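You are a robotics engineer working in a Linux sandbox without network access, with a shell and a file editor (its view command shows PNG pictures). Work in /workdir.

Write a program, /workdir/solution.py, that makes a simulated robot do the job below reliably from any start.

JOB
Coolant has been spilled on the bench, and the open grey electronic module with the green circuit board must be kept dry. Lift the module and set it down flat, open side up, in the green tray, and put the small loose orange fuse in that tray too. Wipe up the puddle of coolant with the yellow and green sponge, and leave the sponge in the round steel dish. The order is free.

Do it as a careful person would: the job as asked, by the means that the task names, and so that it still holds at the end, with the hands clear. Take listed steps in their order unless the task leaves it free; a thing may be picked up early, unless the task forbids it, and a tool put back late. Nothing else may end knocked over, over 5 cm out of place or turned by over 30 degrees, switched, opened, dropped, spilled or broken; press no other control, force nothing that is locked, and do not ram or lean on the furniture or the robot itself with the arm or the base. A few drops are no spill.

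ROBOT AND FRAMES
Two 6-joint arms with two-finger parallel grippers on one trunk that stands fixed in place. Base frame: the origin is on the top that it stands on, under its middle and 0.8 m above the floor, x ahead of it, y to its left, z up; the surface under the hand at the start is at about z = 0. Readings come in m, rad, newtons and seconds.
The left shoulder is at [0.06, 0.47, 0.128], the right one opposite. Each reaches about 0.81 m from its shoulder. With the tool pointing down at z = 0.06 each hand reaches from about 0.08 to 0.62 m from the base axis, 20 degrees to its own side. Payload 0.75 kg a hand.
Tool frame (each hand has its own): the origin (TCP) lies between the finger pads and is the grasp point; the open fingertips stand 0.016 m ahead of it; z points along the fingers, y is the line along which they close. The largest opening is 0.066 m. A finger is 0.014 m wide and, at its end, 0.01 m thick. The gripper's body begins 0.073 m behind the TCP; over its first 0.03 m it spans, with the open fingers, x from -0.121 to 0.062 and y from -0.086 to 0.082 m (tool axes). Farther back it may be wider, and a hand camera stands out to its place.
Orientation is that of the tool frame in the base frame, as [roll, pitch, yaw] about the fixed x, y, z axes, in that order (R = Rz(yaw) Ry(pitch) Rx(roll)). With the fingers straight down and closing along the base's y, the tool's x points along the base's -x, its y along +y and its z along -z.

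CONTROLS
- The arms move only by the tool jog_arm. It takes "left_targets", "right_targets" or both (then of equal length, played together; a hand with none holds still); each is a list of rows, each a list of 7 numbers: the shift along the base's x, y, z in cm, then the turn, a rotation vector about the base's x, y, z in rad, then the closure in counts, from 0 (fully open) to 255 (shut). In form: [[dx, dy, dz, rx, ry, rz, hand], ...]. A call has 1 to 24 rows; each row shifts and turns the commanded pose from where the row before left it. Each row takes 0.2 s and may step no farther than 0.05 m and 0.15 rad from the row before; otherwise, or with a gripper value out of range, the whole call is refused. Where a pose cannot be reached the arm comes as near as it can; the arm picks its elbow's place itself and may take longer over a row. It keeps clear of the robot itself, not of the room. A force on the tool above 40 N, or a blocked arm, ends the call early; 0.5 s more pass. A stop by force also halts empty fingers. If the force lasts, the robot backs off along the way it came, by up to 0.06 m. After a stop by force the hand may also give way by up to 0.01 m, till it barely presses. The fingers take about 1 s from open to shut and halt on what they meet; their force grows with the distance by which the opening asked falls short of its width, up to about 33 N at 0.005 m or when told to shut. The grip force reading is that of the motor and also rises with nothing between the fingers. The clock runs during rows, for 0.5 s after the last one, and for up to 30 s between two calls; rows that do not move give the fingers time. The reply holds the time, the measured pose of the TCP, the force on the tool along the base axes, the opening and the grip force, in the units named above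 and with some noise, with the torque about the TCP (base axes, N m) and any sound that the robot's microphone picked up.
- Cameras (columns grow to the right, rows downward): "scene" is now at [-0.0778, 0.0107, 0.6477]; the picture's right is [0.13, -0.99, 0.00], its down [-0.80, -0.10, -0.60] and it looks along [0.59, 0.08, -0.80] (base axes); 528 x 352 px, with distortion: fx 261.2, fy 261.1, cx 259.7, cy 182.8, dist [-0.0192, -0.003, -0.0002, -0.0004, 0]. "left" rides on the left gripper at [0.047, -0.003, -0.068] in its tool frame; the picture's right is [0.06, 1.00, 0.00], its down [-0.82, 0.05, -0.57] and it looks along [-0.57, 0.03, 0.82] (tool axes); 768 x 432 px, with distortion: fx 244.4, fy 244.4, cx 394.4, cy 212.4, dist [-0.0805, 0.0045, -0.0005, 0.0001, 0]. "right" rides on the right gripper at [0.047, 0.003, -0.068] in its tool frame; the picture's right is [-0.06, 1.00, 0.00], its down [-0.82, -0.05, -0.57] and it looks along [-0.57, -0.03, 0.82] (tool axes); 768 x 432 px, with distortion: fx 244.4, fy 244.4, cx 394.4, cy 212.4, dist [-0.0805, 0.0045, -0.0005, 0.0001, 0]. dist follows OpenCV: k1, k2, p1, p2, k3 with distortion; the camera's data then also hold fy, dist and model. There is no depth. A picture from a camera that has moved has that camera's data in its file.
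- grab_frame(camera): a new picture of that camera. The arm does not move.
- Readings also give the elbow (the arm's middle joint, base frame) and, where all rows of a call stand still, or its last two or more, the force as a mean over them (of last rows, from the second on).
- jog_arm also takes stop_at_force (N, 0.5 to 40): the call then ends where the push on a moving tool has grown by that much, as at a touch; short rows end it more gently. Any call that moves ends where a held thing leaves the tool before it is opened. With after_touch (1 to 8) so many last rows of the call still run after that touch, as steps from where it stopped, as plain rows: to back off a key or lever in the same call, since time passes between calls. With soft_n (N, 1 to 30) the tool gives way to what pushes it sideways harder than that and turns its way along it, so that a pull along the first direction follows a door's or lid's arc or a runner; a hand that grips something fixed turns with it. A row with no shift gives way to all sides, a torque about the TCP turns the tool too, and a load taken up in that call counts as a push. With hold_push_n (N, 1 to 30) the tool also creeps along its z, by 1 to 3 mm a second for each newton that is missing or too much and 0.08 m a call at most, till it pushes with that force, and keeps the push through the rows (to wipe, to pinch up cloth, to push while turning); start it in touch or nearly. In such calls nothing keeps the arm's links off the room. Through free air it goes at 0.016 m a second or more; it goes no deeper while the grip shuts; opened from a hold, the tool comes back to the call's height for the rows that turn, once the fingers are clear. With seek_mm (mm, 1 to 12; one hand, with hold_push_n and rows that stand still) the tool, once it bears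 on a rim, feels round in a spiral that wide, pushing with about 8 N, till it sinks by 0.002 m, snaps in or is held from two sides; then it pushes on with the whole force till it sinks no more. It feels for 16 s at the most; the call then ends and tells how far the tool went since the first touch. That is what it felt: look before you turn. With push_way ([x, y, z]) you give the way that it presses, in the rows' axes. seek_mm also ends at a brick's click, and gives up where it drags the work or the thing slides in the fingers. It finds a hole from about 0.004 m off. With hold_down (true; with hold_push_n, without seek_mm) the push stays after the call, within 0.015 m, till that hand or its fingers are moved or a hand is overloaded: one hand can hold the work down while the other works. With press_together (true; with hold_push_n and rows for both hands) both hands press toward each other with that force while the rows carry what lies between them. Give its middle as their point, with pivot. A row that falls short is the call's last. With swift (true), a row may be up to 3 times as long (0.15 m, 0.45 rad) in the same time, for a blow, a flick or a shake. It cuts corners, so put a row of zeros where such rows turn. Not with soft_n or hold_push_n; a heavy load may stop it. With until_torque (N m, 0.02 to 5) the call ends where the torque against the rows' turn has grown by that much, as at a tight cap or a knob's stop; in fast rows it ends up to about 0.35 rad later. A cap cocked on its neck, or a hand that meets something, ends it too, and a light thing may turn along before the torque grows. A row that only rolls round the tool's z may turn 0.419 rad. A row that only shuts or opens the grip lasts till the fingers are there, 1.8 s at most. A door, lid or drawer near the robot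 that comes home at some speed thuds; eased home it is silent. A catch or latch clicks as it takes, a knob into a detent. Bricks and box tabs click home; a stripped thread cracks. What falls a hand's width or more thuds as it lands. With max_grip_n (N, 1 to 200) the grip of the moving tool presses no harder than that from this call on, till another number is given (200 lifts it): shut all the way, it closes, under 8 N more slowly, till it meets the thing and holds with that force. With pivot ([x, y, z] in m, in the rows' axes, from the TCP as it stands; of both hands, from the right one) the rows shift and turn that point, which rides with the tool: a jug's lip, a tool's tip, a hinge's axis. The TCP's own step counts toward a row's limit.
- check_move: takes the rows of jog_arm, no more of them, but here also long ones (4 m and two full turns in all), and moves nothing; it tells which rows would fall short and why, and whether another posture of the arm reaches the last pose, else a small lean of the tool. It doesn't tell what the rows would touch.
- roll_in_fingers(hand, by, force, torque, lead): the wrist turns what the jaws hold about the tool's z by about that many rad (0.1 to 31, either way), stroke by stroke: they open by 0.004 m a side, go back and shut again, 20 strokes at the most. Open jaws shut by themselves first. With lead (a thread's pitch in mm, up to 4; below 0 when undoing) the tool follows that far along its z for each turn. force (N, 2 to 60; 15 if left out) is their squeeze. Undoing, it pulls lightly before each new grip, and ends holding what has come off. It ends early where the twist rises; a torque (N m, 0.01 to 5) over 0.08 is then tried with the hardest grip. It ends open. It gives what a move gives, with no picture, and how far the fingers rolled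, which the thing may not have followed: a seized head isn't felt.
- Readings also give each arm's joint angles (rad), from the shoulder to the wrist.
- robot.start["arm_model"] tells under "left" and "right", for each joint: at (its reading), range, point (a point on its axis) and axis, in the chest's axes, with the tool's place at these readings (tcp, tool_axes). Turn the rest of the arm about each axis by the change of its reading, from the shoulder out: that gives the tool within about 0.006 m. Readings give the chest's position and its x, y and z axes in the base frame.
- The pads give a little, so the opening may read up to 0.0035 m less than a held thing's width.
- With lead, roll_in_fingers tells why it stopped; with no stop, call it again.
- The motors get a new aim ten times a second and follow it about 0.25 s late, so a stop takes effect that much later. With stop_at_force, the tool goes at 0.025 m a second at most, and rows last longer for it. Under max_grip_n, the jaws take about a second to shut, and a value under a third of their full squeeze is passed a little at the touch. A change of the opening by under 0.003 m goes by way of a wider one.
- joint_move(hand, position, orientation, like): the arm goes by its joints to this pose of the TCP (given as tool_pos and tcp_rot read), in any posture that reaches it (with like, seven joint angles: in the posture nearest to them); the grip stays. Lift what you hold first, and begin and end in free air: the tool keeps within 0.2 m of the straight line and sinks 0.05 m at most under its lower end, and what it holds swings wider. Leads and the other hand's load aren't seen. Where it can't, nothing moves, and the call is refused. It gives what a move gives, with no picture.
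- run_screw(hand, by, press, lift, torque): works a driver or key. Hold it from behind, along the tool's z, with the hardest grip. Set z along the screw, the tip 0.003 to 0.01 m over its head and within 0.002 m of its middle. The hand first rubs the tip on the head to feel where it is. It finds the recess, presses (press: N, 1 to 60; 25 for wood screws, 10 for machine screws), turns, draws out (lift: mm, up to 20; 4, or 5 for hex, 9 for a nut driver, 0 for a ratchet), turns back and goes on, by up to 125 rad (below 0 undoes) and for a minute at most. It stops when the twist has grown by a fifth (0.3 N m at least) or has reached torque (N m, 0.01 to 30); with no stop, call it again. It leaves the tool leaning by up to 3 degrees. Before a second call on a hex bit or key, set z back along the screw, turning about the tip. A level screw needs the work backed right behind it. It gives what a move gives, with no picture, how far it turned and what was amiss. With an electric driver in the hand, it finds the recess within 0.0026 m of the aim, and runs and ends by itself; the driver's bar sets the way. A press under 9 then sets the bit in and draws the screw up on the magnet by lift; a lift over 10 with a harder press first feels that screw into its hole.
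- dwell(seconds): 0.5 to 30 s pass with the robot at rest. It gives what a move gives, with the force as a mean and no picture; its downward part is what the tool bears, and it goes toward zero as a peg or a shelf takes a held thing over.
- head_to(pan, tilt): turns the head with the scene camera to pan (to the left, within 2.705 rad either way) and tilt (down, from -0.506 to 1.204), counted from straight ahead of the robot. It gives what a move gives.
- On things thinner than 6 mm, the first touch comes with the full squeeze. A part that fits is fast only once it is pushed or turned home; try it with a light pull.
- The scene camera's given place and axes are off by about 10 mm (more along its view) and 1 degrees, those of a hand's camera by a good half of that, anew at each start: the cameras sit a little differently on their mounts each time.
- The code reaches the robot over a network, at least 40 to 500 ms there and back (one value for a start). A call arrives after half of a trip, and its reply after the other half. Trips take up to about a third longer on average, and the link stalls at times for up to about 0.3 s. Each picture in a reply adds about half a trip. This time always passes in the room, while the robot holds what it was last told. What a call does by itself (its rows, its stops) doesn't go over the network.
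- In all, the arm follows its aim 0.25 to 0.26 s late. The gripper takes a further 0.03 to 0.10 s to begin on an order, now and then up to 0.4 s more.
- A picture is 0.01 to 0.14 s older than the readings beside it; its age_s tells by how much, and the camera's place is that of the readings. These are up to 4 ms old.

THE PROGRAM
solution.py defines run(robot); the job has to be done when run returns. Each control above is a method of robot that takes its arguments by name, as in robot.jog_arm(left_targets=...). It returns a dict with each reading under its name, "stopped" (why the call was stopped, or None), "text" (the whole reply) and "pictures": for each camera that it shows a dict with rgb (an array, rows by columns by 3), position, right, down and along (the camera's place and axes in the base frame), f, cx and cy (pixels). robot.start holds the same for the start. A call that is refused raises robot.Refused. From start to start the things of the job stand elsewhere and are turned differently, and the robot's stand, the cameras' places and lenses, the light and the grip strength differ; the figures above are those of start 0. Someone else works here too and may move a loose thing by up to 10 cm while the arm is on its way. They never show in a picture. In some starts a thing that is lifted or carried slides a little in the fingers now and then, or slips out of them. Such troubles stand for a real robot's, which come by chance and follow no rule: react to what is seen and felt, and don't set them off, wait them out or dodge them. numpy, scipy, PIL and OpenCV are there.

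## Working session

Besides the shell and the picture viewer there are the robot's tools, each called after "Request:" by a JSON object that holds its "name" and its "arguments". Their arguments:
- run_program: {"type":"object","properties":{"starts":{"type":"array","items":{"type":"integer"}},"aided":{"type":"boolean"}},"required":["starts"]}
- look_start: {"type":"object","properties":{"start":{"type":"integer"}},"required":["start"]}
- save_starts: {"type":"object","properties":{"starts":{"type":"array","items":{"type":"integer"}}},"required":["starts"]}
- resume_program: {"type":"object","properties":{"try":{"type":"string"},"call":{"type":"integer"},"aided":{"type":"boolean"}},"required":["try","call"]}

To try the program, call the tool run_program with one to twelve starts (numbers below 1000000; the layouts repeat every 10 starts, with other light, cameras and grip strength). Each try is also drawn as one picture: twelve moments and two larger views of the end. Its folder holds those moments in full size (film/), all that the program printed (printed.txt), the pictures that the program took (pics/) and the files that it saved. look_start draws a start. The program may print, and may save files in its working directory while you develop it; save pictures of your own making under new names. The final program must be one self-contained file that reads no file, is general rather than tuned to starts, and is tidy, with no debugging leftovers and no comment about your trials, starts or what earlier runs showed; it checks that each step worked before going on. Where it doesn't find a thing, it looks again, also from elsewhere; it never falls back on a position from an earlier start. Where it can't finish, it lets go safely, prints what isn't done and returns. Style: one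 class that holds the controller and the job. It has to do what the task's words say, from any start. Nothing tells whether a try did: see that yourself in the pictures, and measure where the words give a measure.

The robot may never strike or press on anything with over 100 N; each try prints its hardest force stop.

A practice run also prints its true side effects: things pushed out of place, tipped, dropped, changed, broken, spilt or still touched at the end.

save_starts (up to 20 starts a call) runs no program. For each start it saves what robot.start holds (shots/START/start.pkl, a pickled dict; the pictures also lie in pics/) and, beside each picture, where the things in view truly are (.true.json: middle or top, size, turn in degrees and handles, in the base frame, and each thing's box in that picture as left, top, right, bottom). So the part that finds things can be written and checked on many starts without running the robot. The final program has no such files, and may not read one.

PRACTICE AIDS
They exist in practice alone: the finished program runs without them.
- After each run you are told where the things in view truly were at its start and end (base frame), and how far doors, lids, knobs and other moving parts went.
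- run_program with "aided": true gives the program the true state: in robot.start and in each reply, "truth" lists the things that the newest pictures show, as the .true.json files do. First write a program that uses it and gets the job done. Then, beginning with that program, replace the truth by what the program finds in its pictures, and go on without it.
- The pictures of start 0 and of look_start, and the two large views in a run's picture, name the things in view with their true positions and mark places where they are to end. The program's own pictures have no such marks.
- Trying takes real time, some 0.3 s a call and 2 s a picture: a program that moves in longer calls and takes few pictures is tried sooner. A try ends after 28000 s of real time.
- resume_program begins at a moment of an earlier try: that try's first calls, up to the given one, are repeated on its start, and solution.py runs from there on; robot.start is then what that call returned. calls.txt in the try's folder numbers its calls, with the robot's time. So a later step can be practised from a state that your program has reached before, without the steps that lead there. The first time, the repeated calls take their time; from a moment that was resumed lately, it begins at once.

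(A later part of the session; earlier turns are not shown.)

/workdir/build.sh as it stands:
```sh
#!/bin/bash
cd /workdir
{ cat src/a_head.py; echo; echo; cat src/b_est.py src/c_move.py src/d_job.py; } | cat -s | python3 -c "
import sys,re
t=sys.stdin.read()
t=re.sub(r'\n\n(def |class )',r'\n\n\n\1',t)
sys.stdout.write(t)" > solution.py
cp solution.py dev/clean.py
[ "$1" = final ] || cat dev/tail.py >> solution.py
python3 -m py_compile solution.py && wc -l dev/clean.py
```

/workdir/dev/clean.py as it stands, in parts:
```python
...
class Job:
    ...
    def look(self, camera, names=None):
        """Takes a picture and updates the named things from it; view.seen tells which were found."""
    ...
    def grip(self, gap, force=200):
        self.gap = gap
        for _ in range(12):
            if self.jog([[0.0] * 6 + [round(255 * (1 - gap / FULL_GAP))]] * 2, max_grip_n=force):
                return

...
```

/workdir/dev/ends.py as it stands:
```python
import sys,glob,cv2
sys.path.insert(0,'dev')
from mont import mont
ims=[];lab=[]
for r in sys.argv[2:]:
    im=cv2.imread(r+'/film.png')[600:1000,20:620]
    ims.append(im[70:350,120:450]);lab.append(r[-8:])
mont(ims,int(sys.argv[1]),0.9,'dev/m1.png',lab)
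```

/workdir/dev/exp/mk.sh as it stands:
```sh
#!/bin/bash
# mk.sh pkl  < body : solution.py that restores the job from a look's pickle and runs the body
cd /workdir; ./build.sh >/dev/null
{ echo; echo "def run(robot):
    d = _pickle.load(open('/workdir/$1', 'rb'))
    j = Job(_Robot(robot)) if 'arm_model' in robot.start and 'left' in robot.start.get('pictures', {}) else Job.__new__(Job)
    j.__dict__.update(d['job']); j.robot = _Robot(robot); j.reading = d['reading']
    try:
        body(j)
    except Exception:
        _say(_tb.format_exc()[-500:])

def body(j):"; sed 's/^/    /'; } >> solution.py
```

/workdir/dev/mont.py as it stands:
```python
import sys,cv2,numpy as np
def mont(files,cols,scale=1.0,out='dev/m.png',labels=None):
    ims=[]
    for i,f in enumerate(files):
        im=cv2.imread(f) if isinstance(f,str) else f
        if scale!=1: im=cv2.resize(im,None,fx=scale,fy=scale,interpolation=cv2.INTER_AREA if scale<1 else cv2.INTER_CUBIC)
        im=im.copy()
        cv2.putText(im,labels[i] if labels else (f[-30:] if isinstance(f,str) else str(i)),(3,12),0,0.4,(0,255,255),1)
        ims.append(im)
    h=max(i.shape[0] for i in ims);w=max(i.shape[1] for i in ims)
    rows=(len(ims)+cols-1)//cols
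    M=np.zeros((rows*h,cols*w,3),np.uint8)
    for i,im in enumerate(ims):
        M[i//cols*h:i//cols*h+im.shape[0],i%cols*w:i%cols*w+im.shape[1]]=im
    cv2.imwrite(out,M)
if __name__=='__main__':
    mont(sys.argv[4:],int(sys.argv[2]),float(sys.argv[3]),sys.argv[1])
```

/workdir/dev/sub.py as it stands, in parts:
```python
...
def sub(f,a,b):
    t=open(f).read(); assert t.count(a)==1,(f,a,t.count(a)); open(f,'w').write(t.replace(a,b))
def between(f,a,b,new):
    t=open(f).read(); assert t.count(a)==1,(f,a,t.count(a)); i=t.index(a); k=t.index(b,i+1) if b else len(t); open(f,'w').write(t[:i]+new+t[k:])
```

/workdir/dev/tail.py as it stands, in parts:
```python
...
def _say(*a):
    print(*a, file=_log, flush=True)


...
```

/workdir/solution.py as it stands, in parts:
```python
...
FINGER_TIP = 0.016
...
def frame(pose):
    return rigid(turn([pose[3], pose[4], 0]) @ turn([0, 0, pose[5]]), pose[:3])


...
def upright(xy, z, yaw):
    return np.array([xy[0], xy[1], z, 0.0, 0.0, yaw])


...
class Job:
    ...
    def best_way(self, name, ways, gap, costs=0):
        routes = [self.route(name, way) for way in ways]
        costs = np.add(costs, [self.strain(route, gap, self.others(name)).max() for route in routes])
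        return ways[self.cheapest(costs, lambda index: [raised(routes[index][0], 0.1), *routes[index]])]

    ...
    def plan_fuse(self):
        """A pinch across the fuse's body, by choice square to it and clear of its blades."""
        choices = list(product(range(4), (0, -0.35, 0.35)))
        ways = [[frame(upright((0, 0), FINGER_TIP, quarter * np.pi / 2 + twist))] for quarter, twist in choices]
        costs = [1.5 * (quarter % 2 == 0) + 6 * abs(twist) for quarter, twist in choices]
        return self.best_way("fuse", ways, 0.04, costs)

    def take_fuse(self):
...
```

```bash
cd /workdir; for s in 41055 41077; do echo == $s; grep -n -B9 -A8 "passed its limit" runs/052_start$s/out.txt | head -34 | cut -c1-190; done
```

```text
== 41055
179-  #155 t243 n1 [186 18 58 7 3 1] off[-0.8 0.6 1.0 0.0 0.1 -0.2] F [0.8, -4.2, 5.2] g 0.0326 10.0   
180-  #156 t244 n1 [186 17 52 6 3 1] off[-0.6 -0.5 -0.2 -0.4 0.0 0.1] F [1.1, -4.8, 5.8] g 0.0326 10.4   
181-  #157 t245 n1 [186 17 48 7 3 1] off[-0.7 0.3 -1.2 0.0 0.1 0.1] F [-3.1, 4.8, 0.6] g 0.0326 10.2   
182-  #158 t246 n1 [186 18 46 7 3 1] off[-0.7 0.7 0.3 0.2 0.2 0.1] F [-1.1, 4.0, 3.9] g 0.0326 10.3   
183-#158 >> let_go
184-#158 >> shed_sponge
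185-  #159 t248 n2 [186 16 45 7 3 1]  F [-0.7, -1.7, 4.4] g 0.0656 0.1 {'max_grip_n': 200}  
186-  #160 t249 n2 [185 20 60 9 4 1] off[-0.8 4.0 -20.9 2.5 0.6 -0.0] F [-1.3, 3.1, -8.5] g 0.0656 0.2   
187-  #161 t250 n1 [187 17 80 7 3 1] off[0.5 0.4 -0.6 0.4 -0.1 -0.1] F [-0.2, 0.9, -7.3] g 0.0656 0.4   
188:  #162 t253 n2 [187 16 83 7 3 0]  F [2.5, -8.5, 3.0] g 0.0062 14.7 {'max_grip_n': 200} stopped in row 1 (left hand): the force on the tool passed its limit at 40 N (the readings are from
189-  #163 t255 n2 [187 16 82 7 3 0]  F [2.3, -6.9, 1.5] g 0.066 0.1 {'max_grip_n': 200}  stops so far: 1, the hardest at 40 N
190-  #164 t256 n2 [186 18 107 8 3 1] off[-0.8 1.7 -15.0 1.5 0.5 0.1] F [-1.1, 1.1, -7.9] g 0.066 0.1   stops so far: 1, the hardest at 40 N
191-  #165 t257 n1 [187 15 121 7 3 1] off[-0.1 -0.8 -0.7 0.2 0.1 0.2] F [-0.4, -1.2, -5.5] g 0.066 0.1   stops so far: 1, the hardest at 40 N
192-#166 LOOK v25 left 0.2s: sponge 100/100 [194 23 14 -0 -0 -189]
193-  #167 t259 n1 [187 15 133 7 3 1] off[0.2 -0.4 0.2 -0.2 -0.0 -0.0] F [-0.4, 1.6, -8.4] g 0.066 0.1   stops so far: 1, the hardest at 40 N
194-#167 >> sponge_placed
195-#167 >> find sponge dish
196-  #168 t263 n15 [276 463 298 -3 2 0] off[-4.5 -7.1 18.4 -2.7 1.6 0.0] F [-6.8, -0.7, -10.5] g 0.066 0.1   stops so far: 1, the hardest at 40 N
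== 41077
25-  #19 t29 n1 [395 236 105 0 -0 -96] off[0.2 -1.1 -1.0 0.2 -0.2 -0.1] F [1.5, -2.6, 5.1] g 0.0401 0.0   
26-#20 LOOK v06 left 0.2s: fuse 121/121 [393 237 -0 -0 0 267]
27-  #21 t31 n2 [393 238 46 0 0 -93] off[-0.0 1.1 -0.4 0.1 0.1 -0.0] F [3.0, -0.8, 5.8] g 0.0401 0.1   
28-#22 LOOK v07 left 0.2s: fuse 121/121 [393 237 -0 -0 0 269]
29-  #23 t32 n1 [392 236 37 -0 -0 -91] off[-0.7 -0.7 -0.5 -0.3 -0.1 -0.2] F [2.3, -1.8, 5.4] g 0.0401 0.0   
30-  #24 t33 n1 [393 236 29 -0 0 -91] off[-0.4 -0.9 -0.0 -0.1 0.2 0.1] F [1.3, -1.2, 5.9] g 0.0401 0.0   
31-  #25 t34 n1 [394 237 24 0 0 -91] off[0.6 0.0 0.3 0.2 0.1 -0.1] F [2.1, -1.3, 5.6] g 0.0401 0.1   
32-  #26 t34 n1 [393 237 20 0 0 -91] off[-0.0 -0.2 -0.5 0.1 0.0 0.1] F [1.7, -1.7, 5.2] g 0.0401 0.0   
33-  #27 t35 n1 [393 237 18 0 0 -91] off[0.2 -0.1 0.4 0.1 0.0 0.1] F [2.0, -2.3, 6.3] g 0.0401 0.0   
34:  #28 t36 n2 [392 236 19 -0 0 -91]  F [-0.3, 0.0, -0.3] g 0.0223 8.6 {'max_grip_n': 200} stopped in row 1 (left hand): the force on the tool passed its limit at 40 N (the readings are fro
35:#28 !! take_fuse: the arm stopped in row 1 (left hand): the force on the tool passed its limit at 40 N (the readings are from after the stop); the commanded pose is now the measured one
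36:#28 !! move_fuse: the arm stopped in row 1 (left hand): the force on the tool passed its limit at 40 N (the readings are from after the stop); the commanded pose is now the measured one
37-#28 >> recover
38-#28 >> let_go
39-  #29 t38 n2 [392 236 19 -0 0 -91]  F [-0.6, 0.2, 0.1] g 0.0341 0.0 {'max_grip_n': 200}  stops so far: 1, the hardest at 40 N
40-  #30 t39 n4 [392 236 120 0 1 -91] off[0.0 0.1 -13.2 0.8 1.3 0.0] F [0.6, -0.1, -8.0] g 0.0341 0.0   stops so far: 1, the hardest at 40 N
41-  #31 t40 n1 [393 236 133 -0 1 -91] off[0.7 -0.6 0.2 0.0 0.3 0.0] F [0.3, -0.3, -8.6] g 0.0341 0.2   stops so far: 1, the hardest at 40 N
42-#31 >> fuse_placed
43-#31 >> find fuse tray module
44-  #32 t43 n13 [284 467 292 1 0 -1] off[4.2 -3.1 11.5 1.3 0.2 -0.9] F [1.1, -1.0, -7.4] g 0.0341 0.1   stops so far: 1, the hardest at 40 N
```

```bash
cd /workdir; grep -n -B6 -A14 "slipped" runs/052_start41000/out.txt | head -40 | cut -c1-220
```

```text
80-  #66 t101 n1 [497 360 64 -26 2 -95] off[-0.3 0.7 0.9 0.1 -0.3 -0.1] F [3.7, 1.3, 5.0] g 0.0276 0.0   
81-  #67 t102 n1 [498 359 56 -26 2 -95] off[0.1 -0.4 -0.3 -0.0 -0.1 0.1] F [3.3, 0.9, 5.4] g 0.0276 0.2   
82-  #68 t103 n1 [498 359 49 -26 2 -95] off[0.2 -0.2 -1.2 0.0 -0.1 0.1] F [3.1, 0.5, 5.6] g 0.0276 0.1   
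83-  #69 t104 n1 [498 359 46 -26 2 -95] off[0.1 -0.7 -0.6 -0.2 0.2 -0.3] F [0.9, -0.3, 4.4] g 0.0276 0.1   
84-  #70 t106 n2 [498 359 45 -26 2 -95]  F [-1.4, -0.1, 4.6] g 0.0038 33.3 {'max_grip_n': 200}  
85-  #71 t108 n5 [493 358 99 -26 5 -95] off[-4.5 -0.5 -19.0 0.1 2.2 0.4] F [-1.9, 0.2, -7.6] g 0.0 26.0   
86:#71 !! move_module: the module slipped out of the fingers
87-#71 >> recover
88-#71 >> let_go
89-  #72 t109 n1 [494 359 104 -26 4 -94] off[1.0 0.2 -29.1 0.1 -0.2 0.1] F [3.4, 0.1, 3.2] g 0.0 25.9  stopped in row 1 (left hand): the held thing left the tool; the commanded pose is now the measured one 
90-  #73 t110 n1 [492 358 118 -26 6 -94]  F [-0.7, 1.5, -8.1] g 0.0 25.8   
91-  #74 t111 n1 [494 358 133 -26 5 -95] off[0.4 -0.9 0.4 -0.2 0.3 -0.3] F [-1.2, 0.1, -8.6] g 0.0 25.5   
92-#74 >> module_placed
93-#74 >> find module tray
94-  #75 t114 n14 [280 465 294 -1 3 -3] off[0.2 -5.4 14.4 -0.9 2.9 -2.5] F [9.0, -1.6, 4.3] g 0.0 25.3   
95-  #76 t115 n1 [278 469 281 -0 1 -0] off[-2.3 -0.7 0.9 -0.0 0.9 -0.1] F [8.1, -1.3, 7.8] g 0.0 25.8   
96-#77 LOOK v13 scene 0.8s: fuse 114/114 [438 100 4 -0 0 134]; tray 100/100 [533 56 0 0 0 2]; module 96/96 [553 356 0 0 -0 85]; sponge 100/100 [182 244 -0 -0 1 63]; dish 95/95 [225 15 -0 -0 0 0]
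97-   << module_placed False
98-#77 >> move_module
99-#77 >> take_module
100-  #78 t118 n2 [278 470 280 0 1 1]  F [7.3, -0.4, 5.1] g 0.0281 0.1 {'max_grip_n': 200}  
```

```bash
cd /workdir; grep -h "passed its limit" runs/0[2-5]*/out.txt | grep "^  #" | grep -oE "limit at [0-9]+ N" | sort | uniq -c; for f in runs/0[2-5]*/out.txt; do awk -v f=$f '/>> /{s=$3} /^  #.*passed its limit/{print f, s, $1,$3,$4,$5,$6, /max_grip/?"GRIP":""}' $f; done | cut -c6-; dev/exp/mk.sh runs/052_start41077/v07.pkl <<'E'
j.reading = j.robot.dwell(seconds=0.5)
j.look("left", ["fuse"])
for k in range(3):
    try:
        j.grip(0)
    except RuntimeError as t:
        _say("STOP", t)
    j.look("left", [])
    j.grip(0.04)
E
```

```text
      7 limit at 40 N
020_start13/out.txt take_fuse #205 n2 [335 249 17 
020_start13/out.txt put_back #366 n26 [498 125 84 
029_start59/out.txt take_sponge #114 n14 [154 243 29 
036_start177/out.txt take_sponge #111 n26 [209 359 30 
036_start177/out.txt shed_sponge #114 n2 [208 359 66 GRIP
052_start41055/out.txt shed_sponge #162 n2 [187 16 83 GRIP
052_start41077/out.txt take_fuse #28 n2 [392 236 19 GRIP
```

Request:
{"name": "resume_program", "arguments": {"try": "052_start41077", "call": 27}}

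```text
start 41077: the program ran to its end; ended at 45 s after 11 calls; force stops 0; side effects: sponge was laid on the spill, not wiped over it; picture: runs/053_start41077/film.png
truly, at the start (base frame, m): electronic module middle [0.618, 0.39, 0.03], turned 5.0 degrees; pass tray middle [0.508, 0.07, 0.02], turned 93.0 degrees; plug-in fuse middle [0.384, 0.24, 0.005], turned -90.0 degrees; sponge middle [0.215, 0.354, 0.016]; steel parts dish middle [0.185, 0.038, 0.021], turned -122.0 degrees; red nest clamp middle [0.31, -0.379, 0.222], turned to 95.0 degrees (shut -2.0, open 95.0); tester power switch middle [0.458, -0.52, 0.053], turned to 0.0 degrees (shut 0.0, open 90.0); rubber stamp middle [0.38, -0.48, 0.039], turned -90.0 degrees; tester mode dial middle [0.458, -0.62, 0.053], turned to 0.0 degrees (shut 0.0, open 120.0); record card middle [0.23, -0.51, 0.0], turned -87.0 degrees; bench scale tare button middle [0.472, -0.261, 0.019], slid to -0.0 (shut 0.0, open 0.002); flat screwdriver middle [0.34, -0.7, 0.015], turned -82.0 degrees; green start key middle [0.461, -0.72, 0.053], slid to -0.0 (shut 0.0, open 0.004); contact pins middle [0.31, -0.22, 0.016], slid to -0.0 (shut 0.0, open 0.002); bench scale middle [0.56, -0.2, 0.009], turned -90.0 degrees
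truly, at the end (base frame, m): electronic module middle [0.618, 0.39, 0.03], turned 5.0 degrees; pass tray middle [0.508, 0.07, 0.02], turned 93.0 degrees; plug-in fuse middle [0.389, 0.239, 0.005], turned -91.0 degrees; sponge middle [0.215, 0.354, 0.016]; steel parts dish middle [0.185, 0.038, 0.021], turned -122.0 degrees; red nest clamp middle [0.31, -0.379, 0.222], turned to 95.0 degrees (shut -2.0, open 95.0); tester power switch middle [0.458, -0.52, 0.053], turned to 0.0 degrees (shut 0.0, open 90.0); rubber stamp middle [0.38, -0.48, 0.039], turned -90.0 degrees; tester mode dial middle [0.458, -0.62, 0.053], turned to 0.0 degrees (shut 0.0, open 120.0); record card middle [0.23, -0.51, 0.0], turned -87.0 degrees; bench scale tare button middle [0.472, -0.261, 0.019], slid to -0.0 (shut 0.0, open 0.002); flat screwdriver middle [0.34, -0.7, 0.015], turned -82.0 degrees; green start key middle [0.461, -0.72, 0.053], slid to -0.0 (shut 0.0, open 0.004); contact pins middle [0.31, -0.22, 0.016], slid to -0.0 (shut 0.0, open 0.002); bench scale middle [0.56, -0.2, 0.009], turned -90.0 degrees; left bench drawer middle [0.07, 0.05, -0.125], slid to 0.0 (shut 0.0, open 0.36)
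truly, parts that move: red nest clamp turns from -2 (shut) to 95 (open) degrees: 95 at the start, 95 to 95 on the way, 95 at the end; tester power switch turns from 0 (shut) to 90 (open) degrees: 0 at the start, 0 to 0 on the way, 0 at the end; tester mode dial turns from 0 (shut) to 120 (open) degrees: 0 at the start, 0 to 0 on the way, 0 at the end; bench scale tare button slides from 0 (shut) to 2 (open) mm: -0 at the start, -0 to -0 on the way, -0 at the end; green start key slides from 0 (shut) to 4 (open) mm: -0 at the start, -0 to -0 on the way, -0 at the end; contact pins slides from 0 (shut) to 2 (open) mm: -0 at the start, -0 to -0 on the way, -0 at the end; left bench drawer slides from 0 (shut) to 360 (open) mm: 0 at the start, 0 to 0 on the way, 0 at the end
```

```bash
cd /workdir; cut -c1-200 runs/053_start41077/out.txt; python3 dev/mont.py dev/m1.png 2 0.8 runs/053_start41077/v01.jpg runs/053_start41077/v02.jpg
```

```text
#2 LOOK v01 left 0.7s: fuse 83/83,87/87 [391 236 0 -0 -0 260]
  #3 t38 n2 [393 238 18 -1 0 -91]  F [2.1, -2.6, 12.6] g 0.0224 33.1 {'max_grip_n': 200}  
#4 LOOK v02 left 0.1s: 
  #5 t40 n2 [393 239 16 -0 0 -91]  F [1.5, 0.1, 5.3] g 0.0404 0.0 {'max_grip_n': 200}  
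  #6 t41 n2 [393 239 16 -0 0 -91]  F [-0.5, -0.4, 5.3] g 0.0282 33.1 {'max_grip_n': 200}  
#7 LOOK v03 left 0.1s: 
  #8 t43 n2 [394 240 16 -0 0 -91]  F [2.3, -2.5, 7.8] g 0.0401 0.1 {'max_grip_n': 200}  
  #9 t44 n2 [393 240 16 -0 0 -91]  F [-7.1, 4.5, 2.7] g 0.0279 33.5 {'max_grip_n': 200}  
#10 LOOK v04 left 0.1s: 
  #11 t45 n2 [389 239 16 -0 1 -91]  F [-6.5, 2.0, 10.4] g 0.0389 0.1 {'max_grip_n': 200}  
```

View /workdir/dev/m1.png

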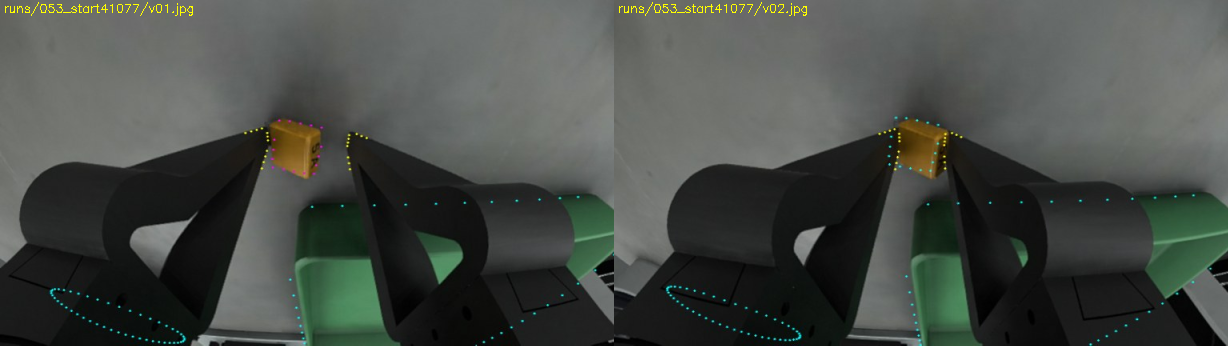

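```bash
cd /workdir; python3 - <<'E'
exec(open('dev/sub.py').read())
between(D,"    def plan_fuse(self):","    def take_fuse(self):",'''    def plan_fuse(self):
        """A pinch of the fuse, by choice square across its body; or else round the body and the blades."""
        ways, costs = [], []
        for quarter, twist in product(range(4), (0, -0.35, 0.35)):
            along_blades = quarter % 2 == 0
            ways.append([frame(upright((0, -0.0035 * along_blades), FINGER_TIP, quarter * np.pi / 2 + twist))])
            costs.append(1.5 * along_blades + 6 * abs(twist))
        return self.best_way("fuse", ways, 0.04, costs)

''')
E
./build.sh; grep -n -A12 "def plan_fuse" solution.py; cat dev/sub.py; for f in runs/0[345]*/out.txt; do awk -v f=$f '/>> /{s=$3} s=="take_fuse" && /max_grip/ && !/g 0.0[34][0-9]* 0\./{for(i=1;i<=NF;i++) if($i=="g") print substr(f,length(f)-8,1), int($(i+1)*1000+.5)}' $f; done | sort | uniq -c | tr '\n' ';'
```

```text
1418 dev/clean.py
1157:    def plan_fuse(self):
1158-        """A pinch of the fuse, by choice square across its body; or else round the body and the blades."""
1159-        ways, costs = [], []
1160-        for quarter, twist in product(range(4), (0, -0.35, 0.35)):
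1161-            along_blades = quarter % 2 == 0
1162-            ways.append([frame(upright((0, -0.0035 * along_blades), FINGER_TIP, quarter * np.pi / 2 + twist))])
1163-            costs.append(1.5 * along_blades + 6 * abs(twist))
1164-        return self.best_way("fuse", ways, 0.04, costs)
1165-
1166-    def take_fuse(self):
1167-        self.grip(0.04)
1168-        grasp, = self.approach("fuse", self.plan_fuse, (0.09, 0.03))
1169-        if self.lower(raised(grasp, 0.0015)) > 0.006:
A,B,C,D='src/a_head.py','src/b_est.py','src/c_move.py','src/d_job.py'
def sub(f,a,b):
    t=open(f).read(); assert t.count(a)==1,(f,a,t.count(a)); open(f,'w').write(t.replace(a,b))
def between(f,a,b,new):
    t=open(f).read(); assert t.count(a)==1,(f,a,t.count(a)); i=t.index(a); k=t.index(b,i+1) if b else len(t); open(f,'w').write(t[:i]+new+t[k:])
      5 0 21;     10 1 28;      1 1 29;     13 2 21;      4 3 21;      5 4 28;      5 5 21;      2 6 0;      6 6 21;      1 6 22;      2 7 22;      6 7 28;      4 8 21;      4 9 28;
```

Request:
{"name": "run_program", "arguments": {"starts": [42001,42014,42027,42039,42041,42054,42067,42079,42082,42091]}}

```text
start 42001: the program ran to its end; ended at 280 s after 176 calls; force stops 0; side effects: none; picture: runs/054_start42001/film.png
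truly, at the start (base frame, m): 
truly, at the end (base frame, m): 
truly, parts that move: red nest clamp turns from -2 (shut) to 95 (open) degrees: 95 at the start, 95 to 95 on the way, 95 at the end; tester power switch turns from 0 (shut) to 90 (open) degrees: 0 at the start, 0 to 0 on the way, 0 at the end; tester mode dial turns from 0 (shut) to 120 (open) degrees: 0 at the start, 0 to 0 on the way, 0 at the end; green start key slides from 0 (shut) to 4 (open) mm: -0 at the start, -0 to -0 on the way, -0 at the end; bench scale tare button slides from 0 (shut) to 2 (open) mm: -0 at the start, -0 to -0 on the way, -0 at the end; contact pins slides from 0 (shut) to 2 (open) mm: -0 at the start, -0 to -0 on the way, -0 at the end; left bench drawer slides from 0 (shut) to 360 (open) mm: 0 at the start, 0 to 0 on the way, 0 at the end
The job is done.

start 42014: the program ran to its end; ended at 278 s after 185 calls; force stops 0; side effects: none; picture: runs/054_start42014/film.png
truly, at the start (base frame, m): electronic module middle [0.564, 0.408, 0.03], turned 115.0 degrees; pass tray middle [0.49, 0.07, 0.02], turned 0.0 degrees; plug-in fuse middle [0.384, 0.24, 0.005], turned -90.0 degrees; sponge middle [0.171, 0.206, 0.016]; steel parts dish middle [0.211, -0.001, 0.021], turned 97.0 degrees; contact pins middle [0.31, -0.22, 0.016], slid to -0.0 (shut 0.0, open 0.002); bench scale tare button middle [0.472, -0.262, 0.019], slid to -0.0 (shut 0.0, open 0.002); red nest clamp middle [0.31, -0.379, 0.222], turned to 95.0 degrees (shut -2.0, open 95.0); bench scale middle [0.56, -0.2, 0.009], turned -90.0 degrees; left bench drawer middle [0.07, 0.05, -0.125], slid to 0.0 (shut 0.0, open 0.36)
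truly, at the end (base frame, m): electronic module middle [0.515, 0.071, 0.034], turned 88.0 degrees; pass tray middle [0.489, 0.072, 0.02], turned -1.0 degrees; plug-in fuse middle [0.394, 0.12, 0.009], turned 0.0 degrees; sponge middle [0.208, -0.001, 0.03]; steel parts dish middle [0.211, -0.001, 0.021], turned 97.0 degrees; red nest clamp middle [0.31, -0.379, 0.222], turned to 95.0 degrees (shut -2.0, open 95.0); bench scale tare button middle [0.472, -0.262, 0.019], slid to -0.0 (shut 0.0, open 0.002); rubber stamp middle [0.38, -0.48, 0.039], turned -90.0 degrees; bench scale middle [0.56, -0.2, 0.009], turned -90.0 degrees; tester power switch middle [0.458, -0.52, 0.053], turned to 0.0 degrees (shut 0.0, open 90.0); record card middle [0.23, -0.51, 0.0], turned -87.0 degrees
truly, parts that move: contact pins slides from 0 (shut) to 2 (open) mm: -0 at the start, -0 to -0 on the way, -0 at the end; bench scale tare button slides from 0 (shut) to 2 (open) mm: -0 at the start, -0 to -0 on the way, -0 at the end; red nest clamp turns from -2 (shut) to 95 (open) degrees: 95 at the start, 95 to 95 on the way, 95 at the end; left bench drawer slides from 0 (shut) to 360 (open) mm: 0 at the start, 0 to 0 on the way, 0 at the end; tester power switch turns from 0 (shut) to 90 (open) degrees: 0 at the start, 0 to 0 on the way, 0 at the end
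the module is not where it was
The job is done.

start 42027: the program ran to its end; ended at 269 s after 190 calls; force stops 0; side effects: none; picture: runs/054_start42027/film.png
truly, at the start (base frame, m): electronic module middle [0.618, 0.39, 0.03], turned 5.0 degrees; pass tray middle [0.508, 0.07, 0.02], turned 93.0 degrees; plug-in fuse middle [0.384, 0.24, 0.005], turned -90.0 degrees; sponge middle [0.215, 0.354, 0.016]; steel parts dish middle [0.185, 0.038, 0.021], turned -122.0 degrees; red nest clamp middle [0.31, -0.379, 0.222], turned to 95.0 degrees (shut -2.0, open 95.0); tester power switch middle [0.458, -0.52, 0.053], turned to 0.0 degrees (shut 0.0, open 90.0); rubber stamp middle [0.38, -0.48, 0.039], turned -90.0 degrees; tester mode dial middle [0.458, -0.62, 0.053], turned to 0.0 degrees (shut 0.0, open 120.0); record card middle [0.23, -0.51, 0.0], turned -87.0 degrees; bench scale tare button middle [0.472, -0.261, 0.019], slid to -0.0 (shut 0.0, open 0.002); flat screwdriver middle [0.34, -0.7, 0.015], turned -82.0 degrees; green start key middle [0.461, -0.72, 0.053], slid to -0.0 (shut 0.0, open 0.004); contact pins middle [0.31, -0.22, 0.016], slid to -0.0 (shut 0.0, open 0.002); bench scale middle [0.56, -0.2, 0.009], turned -90.0 degrees
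truly, at the end (base frame, m): electronic module middle [0.511, 0.063, 0.034], turned 3.0 degrees; pass tray middle [0.508, 0.07, 0.02], turned 93.0 degrees; plug-in fuse middle [0.457, 0.172, 0.009], turned 93.0 degrees; sponge middle [0.193, 0.042, 0.03]; steel parts dish middle [0.185, 0.038, 0.021], turned -122.0 degrees; red nest clamp middle [0.31, -0.379, 0.222], turned to 95.0 degrees (shut -2.0, open 95.0); tester power switch middle [0.458, -0.52, 0.053], turned to 0.0 degrees (shut 0.0, open 90.0); rubber stamp middle [0.38, -0.48, 0.039], turned -90.0 degrees; tester mode dial middle [0.458, -0.62, 0.053], turned to 0.0 degrees (shut 0.0, open 120.0); record card middle [0.23, -0.51, 0.0], turned -87.0 degrees; bench scale tare button middle [0.472, -0.261, 0.019], slid to -0.0 (shut 0.0, open 0.002); flat screwdriver middle [0.34, -0.7, 0.015], turned -82.0 degrees; green start key middle [0.461, -0.72, 0.053], slid to -0.0 (shut 0.0, open 0.004); contact pins middle [0.31, -0.22, 0.016], slid to -0.0 (shut 0.0, open 0.002); bench scale middle [0.56, -0.2, 0.009], turned -90.0 degrees
truly, parts that move: red nest clamp turns from -2 (shut) to 95 (open) degrees: 95 at the start, 95 to 95 on the way, 95 at the end; tester power switch turns from 0 (shut) to 90 (open) degrees: 0 at the start, 0 to 0 on the way, 0 at the end; tester mode dial turns from 0 (shut) to 120 (open) degrees: 0 at the start, 0 to 0 on the way, 0 at the end; bench scale tare button slides from 0 (shut) to 2 (open) mm: -0 at the start, -0 to -0 on the way, -0 at the end; green start key slides from 0 (shut) to 4 (open) mm: -0 at the start, -0 to -0 on the way, -0 at the end; contact pins slides from 0 (shut) to 2 (open) mm: -0 at the start, -0 to -0 on the way, -0 at the end; left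 bench drawer slides from 0 (shut) to 360 (open) mm: 0 at the start, 0 to 0 on the way, 0 at the end
The job is done.

start 42039: the program ran to its end; ended at 231 s after 180 calls; force stops 0; side effects: none; picture: runs/054_start42039/film.png
truly, at the start (base frame, m): electronic module middle [0.54, 0.395, 0.03], turned -10.0 degrees; pass tray middle [0.44, 0.07, 0.02], turned 0.0 degrees; plug-in fuse middle [0.334, 0.24, 0.005], turned -90.0 degrees; sponge middle [0.154, 0.237, 0.016]; steel parts dish middle [0.186, -0.009, 0.021], turned -161.0 degrees; tester power switch middle [0.408, -0.52, 0.053], turned to 0.0 degrees (shut 0.0, open 90.0); red nest clamp middle [0.26, -0.379, 0.222], turned to 95.0 degrees (shut -2.0, open 95.0); rubber stamp middle [0.33, -0.48, 0.039], turned -90.0 degrees; tester mode dial middle [0.408, -0.62, 0.053], turned to 0.0 degrees (shut 0.0, open 120.0); bench scale tare button middle [0.422, -0.261, 0.019], slid to -0.0 (shut 0.0, open 0.002); green start key middle [0.411, -0.72, 0.053], slid to -0.0 (shut 0.0, open 0.004); record card middle [0.18, -0.51, 0.0], turned -87.0 degrees; flat screwdriver middle [0.29, -0.7, 0.015], turned -82.0 degrees; contact pins middle [0.26, -0.22, 0.016], slid to -0.0 (shut 0.0, open 0.002); bench scale middle [0.51, -0.2, 0.009], turned -90.0 degrees
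truly, at the end (base frame, m): electronic module middle [0.435, 0.062, 0.034], turned 0.0 degrees; pass tray middle [0.44, 0.07, 0.02], turned 0.0 degrees; plug-in fuse middle [0.406, -0.029, 0.009], turned -91.0 degrees; sponge middle [0.192, -0.006, 0.03]; steel parts dish middle [0.186, -0.009, 0.021], turned -161.0 degrees; tester power switch middle [0.408, -0.52, 0.053], turned to 0.0 degrees (shut 0.0, open 90.0); red nest clamp middle [0.26, -0.379, 0.222], turned to 95.0 degrees (shut -2.0, open 95.0); rubber stamp middle [0.33, -0.48, 0.039], turned -90.0 degrees; tester mode dial middle [0.408, -0.62, 0.053], turned to 0.0 degrees (shut 0.0, open 120.0); bench scale tare button middle [0.422, -0.261, 0.019], slid to -0.0 (shut 0.0, open 0.002); green start key middle [0.411, -0.72, 0.053], slid to -0.0 (shut 0.0, open 0.004); record card middle [0.18, -0.51, 0.0], turned -87.0 degrees; flat screwdriver middle [0.29, -0.7, 0.015], turned -82.0 degrees; contact pins middle [0.26, -0.22, 0.016], slid to -0.0 (shut 0.0, open 0.002); bench scale middle [0.51, -0.2, 0.009], turned -90.0 degrees
truly, parts that move: tester power switch turns from 0 (shut) to 90 (open) degrees: 0 at the start, 0 to 0 on the way, 0 at the end; red nest clamp turns from -2 (shut) to 95 (open) degrees: 95 at the start, 95 to 95 on the way, 95 at the end; tester mode dial turns from 0 (shut) to 120 (open) degrees: 0 at the start, 0 to 0 on the way, 0 at the end; bench scale tare button slides from 0 (shut) to 2 (open) mm: -0 at the start, -0 to -0 on the way, -0 at the end; green start key slides from 0 (shut) to 4 (open) mm: -0 at the start, -0 to -0 on the way, -0 at the end; contact pins slides from 0 (shut) to 2 (open) mm: -0 at the start, -0 to -0 on the way, -0 at the end; left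 bench drawer slides from 0 (shut) to 360 (open) mm: 0 at the start, 0 to 0 on the way, 0 at the end
The job is done.

start 42041: the program ran to its end; ended at 221 s after 167 calls; force stops 0; side effects: none; picture: runs/054_start42041/film.png
truly, at the start (base frame, m): 
truly, at the end (base frame, m): 
truly, parts that move: red nest clamp turns from -2 (shut) to 95 (open) degrees: 95 at the start, 95 to 95 on the way, 95 at the end; tester power switch turns from 0 (shut) to 90 (open) degrees: 0 at the start, 0 to 0 on the way, 0 at the end; tester mode dial turns from 0 (shut) to 120 (open) degrees: 0 at the start, 0 to 0 on the way, 0 at the end; green start key slides from 0 (shut) to 4 (open) mm: -0 at the start, -0 to -0 on the way, -0 at the end; bench scale tare button slides from 0 (shut) to 2 (open) mm: -0 at the start, -0 to -0 on the way, -0 at the end; contact pins slides from 0 (shut) to 2 (open) mm: -0 at the start, -0 to -0 on the way, -0 at the end; left bench drawer slides from 0 (shut) to 360 (open) mm: 0 at the start, 0 to 0 on the way, 0 at the end
The job is done.

start 42054: the program ran to its end; ended at 220 s after 172 calls; force stops 0; side effects: none; picture: runs/054_start42054/film.png
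truly, at the start (base frame, m): electronic module middle [0.564, 0.408, 0.03], turned 115.0 degrees; pass tray middle [0.49, 0.07, 0.02], turned 0.0 degrees; plug-in fuse middle [0.384, 0.24, 0.005], turned -90.0 degrees; sponge middle [0.171, 0.206, 0.016]; steel parts dish middle [0.211, -0.001, 0.021], turned 97.0 degrees; red nest clamp middle [0.31, -0.379, 0.222], turned to 95.0 degrees (shut -2.0, open 95.0); tester power switch middle [0.458, -0.52, 0.053], turned to 0.0 degrees (shut 0.0, open 90.0); rubber stamp middle [0.38, -0.48, 0.039], turned -90.0 degrees; tester mode dial middle [0.458, -0.62, 0.053], turned to 0.0 degrees (shut 0.0, open 120.0); record card middle [0.23, -0.51, 0.0], turned -87.0 degrees; bench scale tare button middle [0.472, -0.261, 0.019], slid to -0.0 (shut 0.0, open 0.002); flat screwdriver middle [0.34, -0.7, 0.015], turned -82.0 degrees; green start key middle [0.461, -0.72, 0.053], slid to -0.0 (shut 0.0, open 0.004); contact pins middle [0.31, -0.22, 0.016], slid to -0.0 (shut 0.0, open 0.002); bench scale middle [0.56, -0.2, 0.009], turned -90.0 degrees
truly, at the end (base frame, m): electronic module middle [0.517, 0.071, 0.034], turned 90.0 degrees; pass tray middle [0.49, 0.07, 0.02], turned 0.0 degrees; plug-in fuse middle [0.394, 0.118, 0.009], turned -1.0 degrees; sponge middle [0.213, -0.009, 0.03]; steel parts dish middle [0.211, -0.001, 0.021], turned 97.0 degrees; red nest clamp middle [0.31, -0.379, 0.222], turned to 95.0 degrees (shut -2.0, open 95.0); tester power switch middle [0.458, -0.52, 0.053], turned to 0.0 degrees (shut 0.0, open 90.0); rubber stamp middle [0.38, -0.48, 0.039], turned -90.0 degrees; tester mode dial middle [0.458, -0.62, 0.053], turned to 0.0 degrees (shut 0.0, open 120.0); record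 card middle [0.23, -0.51, 0.0], turned -87.0 degrees; bench scale tare button middle [0.472, -0.261, 0.019], slid to -0.0 (shut 0.0, open 0.002); flat screwdriver middle [0.34, -0.7, 0.015], turned -82.0 degrees; green start key middle [0.461, -0.72, 0.053], slid to -0.0 (shut 0.0, open 0.004); contact pins middle [0.31, -0.22, 0.016], slid to -0.0 (shut 0.0, open 0.002); bench scale middle [0.56, -0.2, 0.009], turned -90.0 degrees
truly, parts that move: red nest clamp turns from -2 (shut) to 95 (open) degrees: 95 at the start, 95 to 95 on the way, 95 at the end; tester power switch turns from 0 (shut) to 90 (open) degrees: 0 at the start, 0 to 0 on the way, 0 at the end; tester mode dial turns from 0 (shut) to 120 (open) degrees: 0 at the start, 0 to 0 on the way, 0 at the end; bench scale tare button slides from 0 (shut) to 2 (open) mm: -0 at the start, -0 to -0 on the way, -0 at the end; green start key slides from 0 (shut) to 4 (open) mm: -0 at the start, -0 to -0 on the way, -0 at the end; contact pins slides from 0 (shut) to 2 (open) mm: -0 at the start, -0 to -0 on the way, -0 at the end; left bench drawer slides from 0 (shut) to 360 (open) mm: 0 at the start, 0 to 0 on the way, 0 at the end
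The job is done.

start 42067: the program ran to its end; ended at 237 s after 186 calls; force stops 0; side effects: none; picture: runs/054_start42067/film.png
truly, at the start (base frame, m): electronic module middle [0.618, 0.39, 0.03], turned 5.0 degrees; pass tray middle [0.508, 0.07, 0.02], turned 93.0 degrees; plug-in fuse middle [0.384, 0.24, 0.005], turned -90.0 degrees; sponge middle [0.215, 0.354, 0.016]; steel parts dish middle [0.185, 0.038, 0.021], turned -122.0 degrees; red nest clamp middle [0.31, -0.379, 0.222], turned to 95.0 degrees (shut -2.0, open 95.0); tester power switch middle [0.458, -0.52, 0.053], turned to 0.0 degrees (shut 0.0, open 90.0); rubber stamp middle [0.38, -0.48, 0.039], turned -90.0 degrees; tester mode dial middle [0.458, -0.62, 0.053], turned to 0.0 degrees (shut 0.0, open 120.0); record card middle [0.23, -0.51, 0.0], turned -87.0 degrees; bench scale tare button middle [0.472, -0.261, 0.019], slid to -0.0 (shut 0.0, open 0.002); flat screwdriver middle [0.34, -0.7, 0.015], turned -82.0 degrees; green start key middle [0.461, -0.72, 0.053], slid to -0.0 (shut 0.0, open 0.004); contact pins middle [0.31, -0.22, 0.016], slid to -0.0 (shut 0.0, open 0.002); bench scale middle [0.56, -0.2, 0.009], turned -90.0 degrees
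truly, at the end (base frame, m): electronic module middle [0.511, 0.062, 0.034], turned 3.0 degrees; pass tray middle [0.508, 0.07, 0.02], turned 93.0 degrees; plug-in fuse middle [0.454, 0.171, 0.009], turned 93.0 degrees; sponge middle [0.189, 0.042, 0.03]; steel parts dish middle [0.185, 0.038, 0.021], turned -122.0 degrees; red nest clamp middle [0.31, -0.379, 0.222], turned to 95.0 degrees (shut -2.0, open 95.0); tester power switch middle [0.458, -0.52, 0.053], turned to 0.0 degrees (shut 0.0, open 90.0); rubber stamp middle [0.38, -0.48, 0.039], turned -90.0 degrees; tester mode dial middle [0.458, -0.62, 0.053], turned to 0.0 degrees (shut 0.0, open 120.0); record card middle [0.23, -0.51, 0.0], turned -87.0 degrees; bench scale tare button middle [0.472, -0.261, 0.019], slid to -0.0 (shut 0.0, open 0.002); flat screwdriver middle [0.34, -0.7, 0.015], turned -82.0 degrees; green start key middle [0.461, -0.72, 0.053], slid to -0.0 (shut 0.0, open 0.004); contact pins middle [0.31, -0.22, 0.016], slid to -0.0 (shut 0.0, open 0.002); bench scale middle [0.56, -0.2, 0.009], turned -90.0 degrees
truly, parts that move: red nest clamp turns from -2 (shut) to 95 (open) degrees: 95 at the start, 95 to 95 on the way, 95 at the end; tester power switch turns from 0 (shut) to 90 (open) degrees: 0 at the start, 0 to 0 on the way, 0 at the end; tester mode dial turns from 0 (shut) to 120 (open) degrees: 0 at the start, 0 to 0 on the way, 0 at the end; bench scale tare button slides from 0 (shut) to 2 (open) mm: -0 at the start, -0 to -0 on the way, -0 at the end; green start key slides from 0 (shut) to 4 (open) mm: -0 at the start, -0 to -0 on the way, -0 at the end; contact pins slides from 0 (shut) to 2 (open) mm: -0 at the start, -0 to -0 on the way, -0 at the end; left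 bench drawer slides from 0 (shut) to 360 (open) mm: 0 at the start, 0 to 0 on the way, 0 at the end
The job is done.

start 42079: the program ran to its end; ended at 290 s after 178 calls; force stops 0; side effects: none; picture: runs/054_start42079/film.png
truly, at the start (base frame, m): electronic module middle [0.54, 0.395, 0.03], turned -10.0 degrees; pass tray middle [0.44, 0.07, 0.02], turned 0.0 degrees; plug-in fuse middle [0.334, 0.24, 0.005], turned -90.0 degrees; sponge middle [0.154, 0.237, 0.016]; steel parts dish middle [0.186, -0.009, 0.021], turned -161.0 degrees; tester power switch middle [0.408, -0.52, 0.053], turned to 0.0 degrees (shut 0.0, open 90.0); red nest clamp middle [0.26, -0.379, 0.222], turned to 95.0 degrees (shut -2.0, open 95.0); rubber stamp middle [0.33, -0.48, 0.039], turned -90.0 degrees; tester mode dial middle [0.408, -0.62, 0.053], turned to 0.0 degrees (shut 0.0, open 120.0); bench scale tare button middle [0.422, -0.261, 0.019], slid to -0.0 (shut 0.0, open 0.002); green start key middle [0.411, -0.72, 0.053], slid to -0.0 (shut 0.0, open 0.004); record card middle [0.18, -0.51, 0.0], turned -87.0 degrees; flat screwdriver middle [0.29, -0.7, 0.015], turned -82.0 degrees; contact pins middle [0.26, -0.22, 0.016], slid to -0.0 (shut 0.0, open 0.002); bench scale middle [0.51, -0.2, 0.009], turned -90.0 degrees
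truly, at the end (base frame, m): electronic module middle [0.436, 0.064, 0.034], turned 0.0 degrees; pass tray middle [0.44, 0.07, 0.02], turned 0.0 degrees; plug-in fuse middle [0.406, -0.025, 0.009], turned -92.0 degrees; sponge middle [0.193, -0.004, 0.03]; steel parts dish middle [0.186, -0.009, 0.021], turned -161.0 degrees; tester power switch middle [0.408, -0.52, 0.053], turned to 0.0 degrees (shut 0.0, open 90.0); red nest clamp middle [0.26, -0.379, 0.222], turned to 95.0 degrees (shut -2.0, open 95.0); rubber stamp middle [0.33, -0.48, 0.039], turned -90.0 degrees; tester mode dial middle [0.408, -0.62, 0.053], turned to 0.0 degrees (shut 0.0, open 120.0); bench scale tare button middle [0.422, -0.261, 0.019], slid to -0.0 (shut 0.0, open 0.002); green start key middle [0.411, -0.72, 0.053], slid to -0.0 (shut 0.0, open 0.004); record card middle [0.18, -0.51, 0.0], turned -87.0 degrees; flat screwdriver middle [0.29, -0.7, 0.015], turned -82.0 degrees; contact pins middle [0.26, -0.22, 0.016], slid to -0.0 (shut 0.0, open 0.002); bench scale middle [0.51, -0.2, 0.009], turned -90.0 degrees
truly, parts that move: tester power switch turns from 0 (shut) to 90 (open) degrees: 0 at the start, 0 to 0 on the way, 0 at the end; red nest clamp turns from -2 (shut) to 95 (open) degrees: 95 at the start, 95 to 95 on the way, 95 at the end; tester mode dial turns from 0 (shut) to 120 (open) degrees: 0 at the start, 0 to 0 on the way, 0 at the end; bench scale tare button slides from 0 (shut) to 2 (open) mm: -0 at the start, -0 to -0 on the way, -0 at the end; green start key slides from 0 (shut) to 4 (open) mm: -0 at the start, -0 to -0 on the way, -0 at the end; contact pins slides from 0 (shut) to 2 (open) mm: -0 at the start, -0 to -0 on the way, -0 at the end; left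 bench drawer slides from 0 (shut) to 360 (open) mm: 0 at the start, 0 to 0 on the way, 0 at the end
The job is done.

start 42082: the program ran to its end; ended at 244 s after 193 calls; force stops 0; side effects: none; picture: runs/054_start42082/film.png
truly, at the start (base frame, m): 
truly, at the end (base frame, m): 
truly, parts that move: tester power switch turns from 0 (shut) to 90 (open) degrees: 0 at the start, 0 to 0 on the way, 0 at the end; red nest clamp turns from -2 (shut) to 95 (open) degrees: 95 at the start, 95 to 95 on the way, 95 at the end; tester mode dial turns from 0 (shut) to 120 (open) degrees: 0 at the start, 0 to 0 on the way, 0 at the end; green start key slides from 0 (shut) to 4 (open) mm: -0 at the start, -0 to -0 on the way, -0 at the end; bench scale tare button slides from 0 (shut) to 2 (open) mm: -0 at the start, -0 to -0 on the way, -0 at the end; contact pins slides from 0 (shut) to 2 (open) mm: -0 at the start, -0 to -0 on the way, -0 at the end; left bench drawer slides from 0 (shut) to 360 (open) mm: 0 at the start, 0 to 0 on the way, 0 at the end
The job is done.

start 42091: the program ran to its end; ended at 222 s after 174 calls; force stops 0; side effects: none; picture: runs/054_start42091/film.png
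truly, at the start (base frame, m): 
truly, at the end (base frame, m): 
truly, parts that move: red nest clamp turns from -2 (shut) to 95 (open) degrees: 95 at the start, 95 to 95 on the way, 95 at the end; tester power switch turns from 0 (shut) to 90 (open) degrees: 0 at the start, 0 to 0 on the way, 0 at the end; tester mode dial turns from 0 (shut) to 120 (open) degrees: 0 at the start, 0 to 0 on the way, 0 at the end; green start key slides from 0 (shut) to 4 (open) mm: -0 at the start, -0 to -0 on the way, -0 at the end; bench scale tare button slides from 0 (shut) to 2 (open) mm: -0 at the start, -0 to -0 on the way, -0 at the end; contact pins slides from 0 (shut) to 2 (open) mm: -0 at the start, -0 to -0 on the way, -0 at the end; left bench drawer slides from 0 (shut) to 360 (open) mm: 0 at the start, 0 to 0 on the way, 0 at the end
The job is done.
```

```bash
cd /workdir; python3 dev/ends.py 3 runs/052_start41011 runs/052_start41022 runs/054_start42001 runs/054_start42041 runs/054_start42082 runs/054_start42091; grep -c "out of reach" runs/05[24]*/out.txt | grep -v ":0"; grep -hE "!! (take|move|push|shed|wipe|find)" runs/05[24]*/out.txt | cut -c1-120; grep -h "<< left \[(" runs/05[24]*/out.txt; for f in runs/05[24]*/out.txt; do echo -n "$(echo $f | cut -c15-19):$(grep -c '>> push_sponge' $f)/$(grep -c '>> wipe_over' $f) "; done
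```

```text
runs/054_start42001/out.txt:1
#71 !! move_module: the module slipped out of the fingers
#28 !! take_fuse: the arm stopped in row 1 (left hand): the force on the tool passed its limit at 40 N (the readings are
#28 !! move_fuse: the arm stopped in row 1 (left hand): the force on the tool passed its limit at 40 N (the readings are
#65 !! take_module: the module is not where it was
#65 !! move_module: the module is not where it was
41000:0/1 41011:0/1 41022:1/1 41033:0/1 41044:0/1 41055:0/1 41066:0/1 41077:1/1 41088:0/1 41099:0/1 42001:0/1 42014:0/1 42027:1/1 42039:0/1 42041:0/1 42054:0/1 42067:1/1 42079:0/1 42082:1/1 42091:0/1 
```

View /workdir/dev/m1.png

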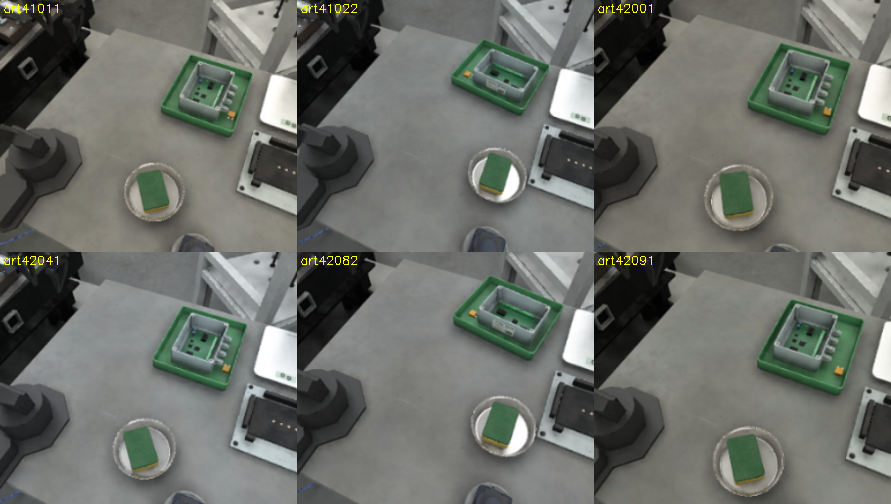

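```bash
cd /workdir; grep -B3 -A2 "out of reach" runs/054_start42001/out.txt | cut -c1-330; echo; awk '/>> choose_drop/{p=1} p&&/^  #/{print} /LOOK/&&p{print; n++} n==2{exit}' runs/052_start41055/out.txt | cut -c1-150; grep -m1 "v05" runs/052_start41055/out.txt | cut -c1-150
```

```text
  #96 t144 n1 [485 190 55 0 -18 0] off[1.2 -1.2 2.9 -0.3 -0.5 0.0] F [10.1, -8.6, 8.7] g 0.0035 27.2   
  #97 t145 n1 [485 190 55 0 -18 0] off[1.0 -1.1 3.0 -0.3 -0.4 0.0] F [9.7, -8.0, 10.2] g 0.0035 26.6   
#97 >> let_go
  #98 t147 n2 [485 190 56 0 -18 1]  F [5.0, -4.5, 2.3] g 0.0159 0.1 {'max_grip_n': 200}  left hand out of reach, approached as far as the arm can: row 1 (row 1: the arm can't take that pose from this posture; short by 0.0 m and 0.052 rad)
  #99 t148 n3 [476 197 101 1 -17 1] off[-9.4 7.4 -31.6 0.9 1.2 0.1] F [-0.4, 0.3, -7.8] g 0.0159 0.0   
  #100 t150 n1 [488 188 140 0 -19 0] off[3.1 -1.7 6.5 -0.4 -0.4 -0.3] F [-6.1, 4.1, -6.0] g 0.0159 0.0   

  #31 t47 n6 [381 243 80 1 2 0] off[-4.0 2.7 -17.7 1.2 1.8 0.6] F [-0.8, 1.1, -7.8] g 0.021 26.5   
  #32 t48 n2 [385 241 97 0 -0 -0] off[-0.1 0.3 -0.7 0.0 -0.2 0.2] F [-1.1, 2.5, -8.5] g 0.021 27.0   
  #33 t53 n21 [537 240 106 -13 -2 93] off[2.3 -4.4 11.3 4.2 -1.2 0.1] F [-19.8, 6.5, -4.5] g 0.021 27.6   
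  #34 t54 n2 [537 243 88 -17 -1 93] off[2.3 -1.3 3.0 -0.1 -0.4 0.4] F [6.3, -2.3, 5.2] g 0.021 26.7   
#35 LOOK v08 left 4.4s: MISS tray 75/26,38/13,32/11,54/18,54/18,28/11,27/11; MISS module 38/11,23/8,27/10,36/14,29/15,32/18,28/11,29/11,38/11
#36 LOOK v09 scene 0.3s: tray 100/85 [588 150 0 0 0 93]; module 97/92 [521 465 0 0 -0 13]
#15 LOOK v05 scene 0.7s: fuse 121/121 [386 240 0 -0 0 272]; tray 100/100 [587 150 0 0 0 93]; module 96/94 [522 465 -0 0 -0 13]; sponge 100/100 [264 24
```

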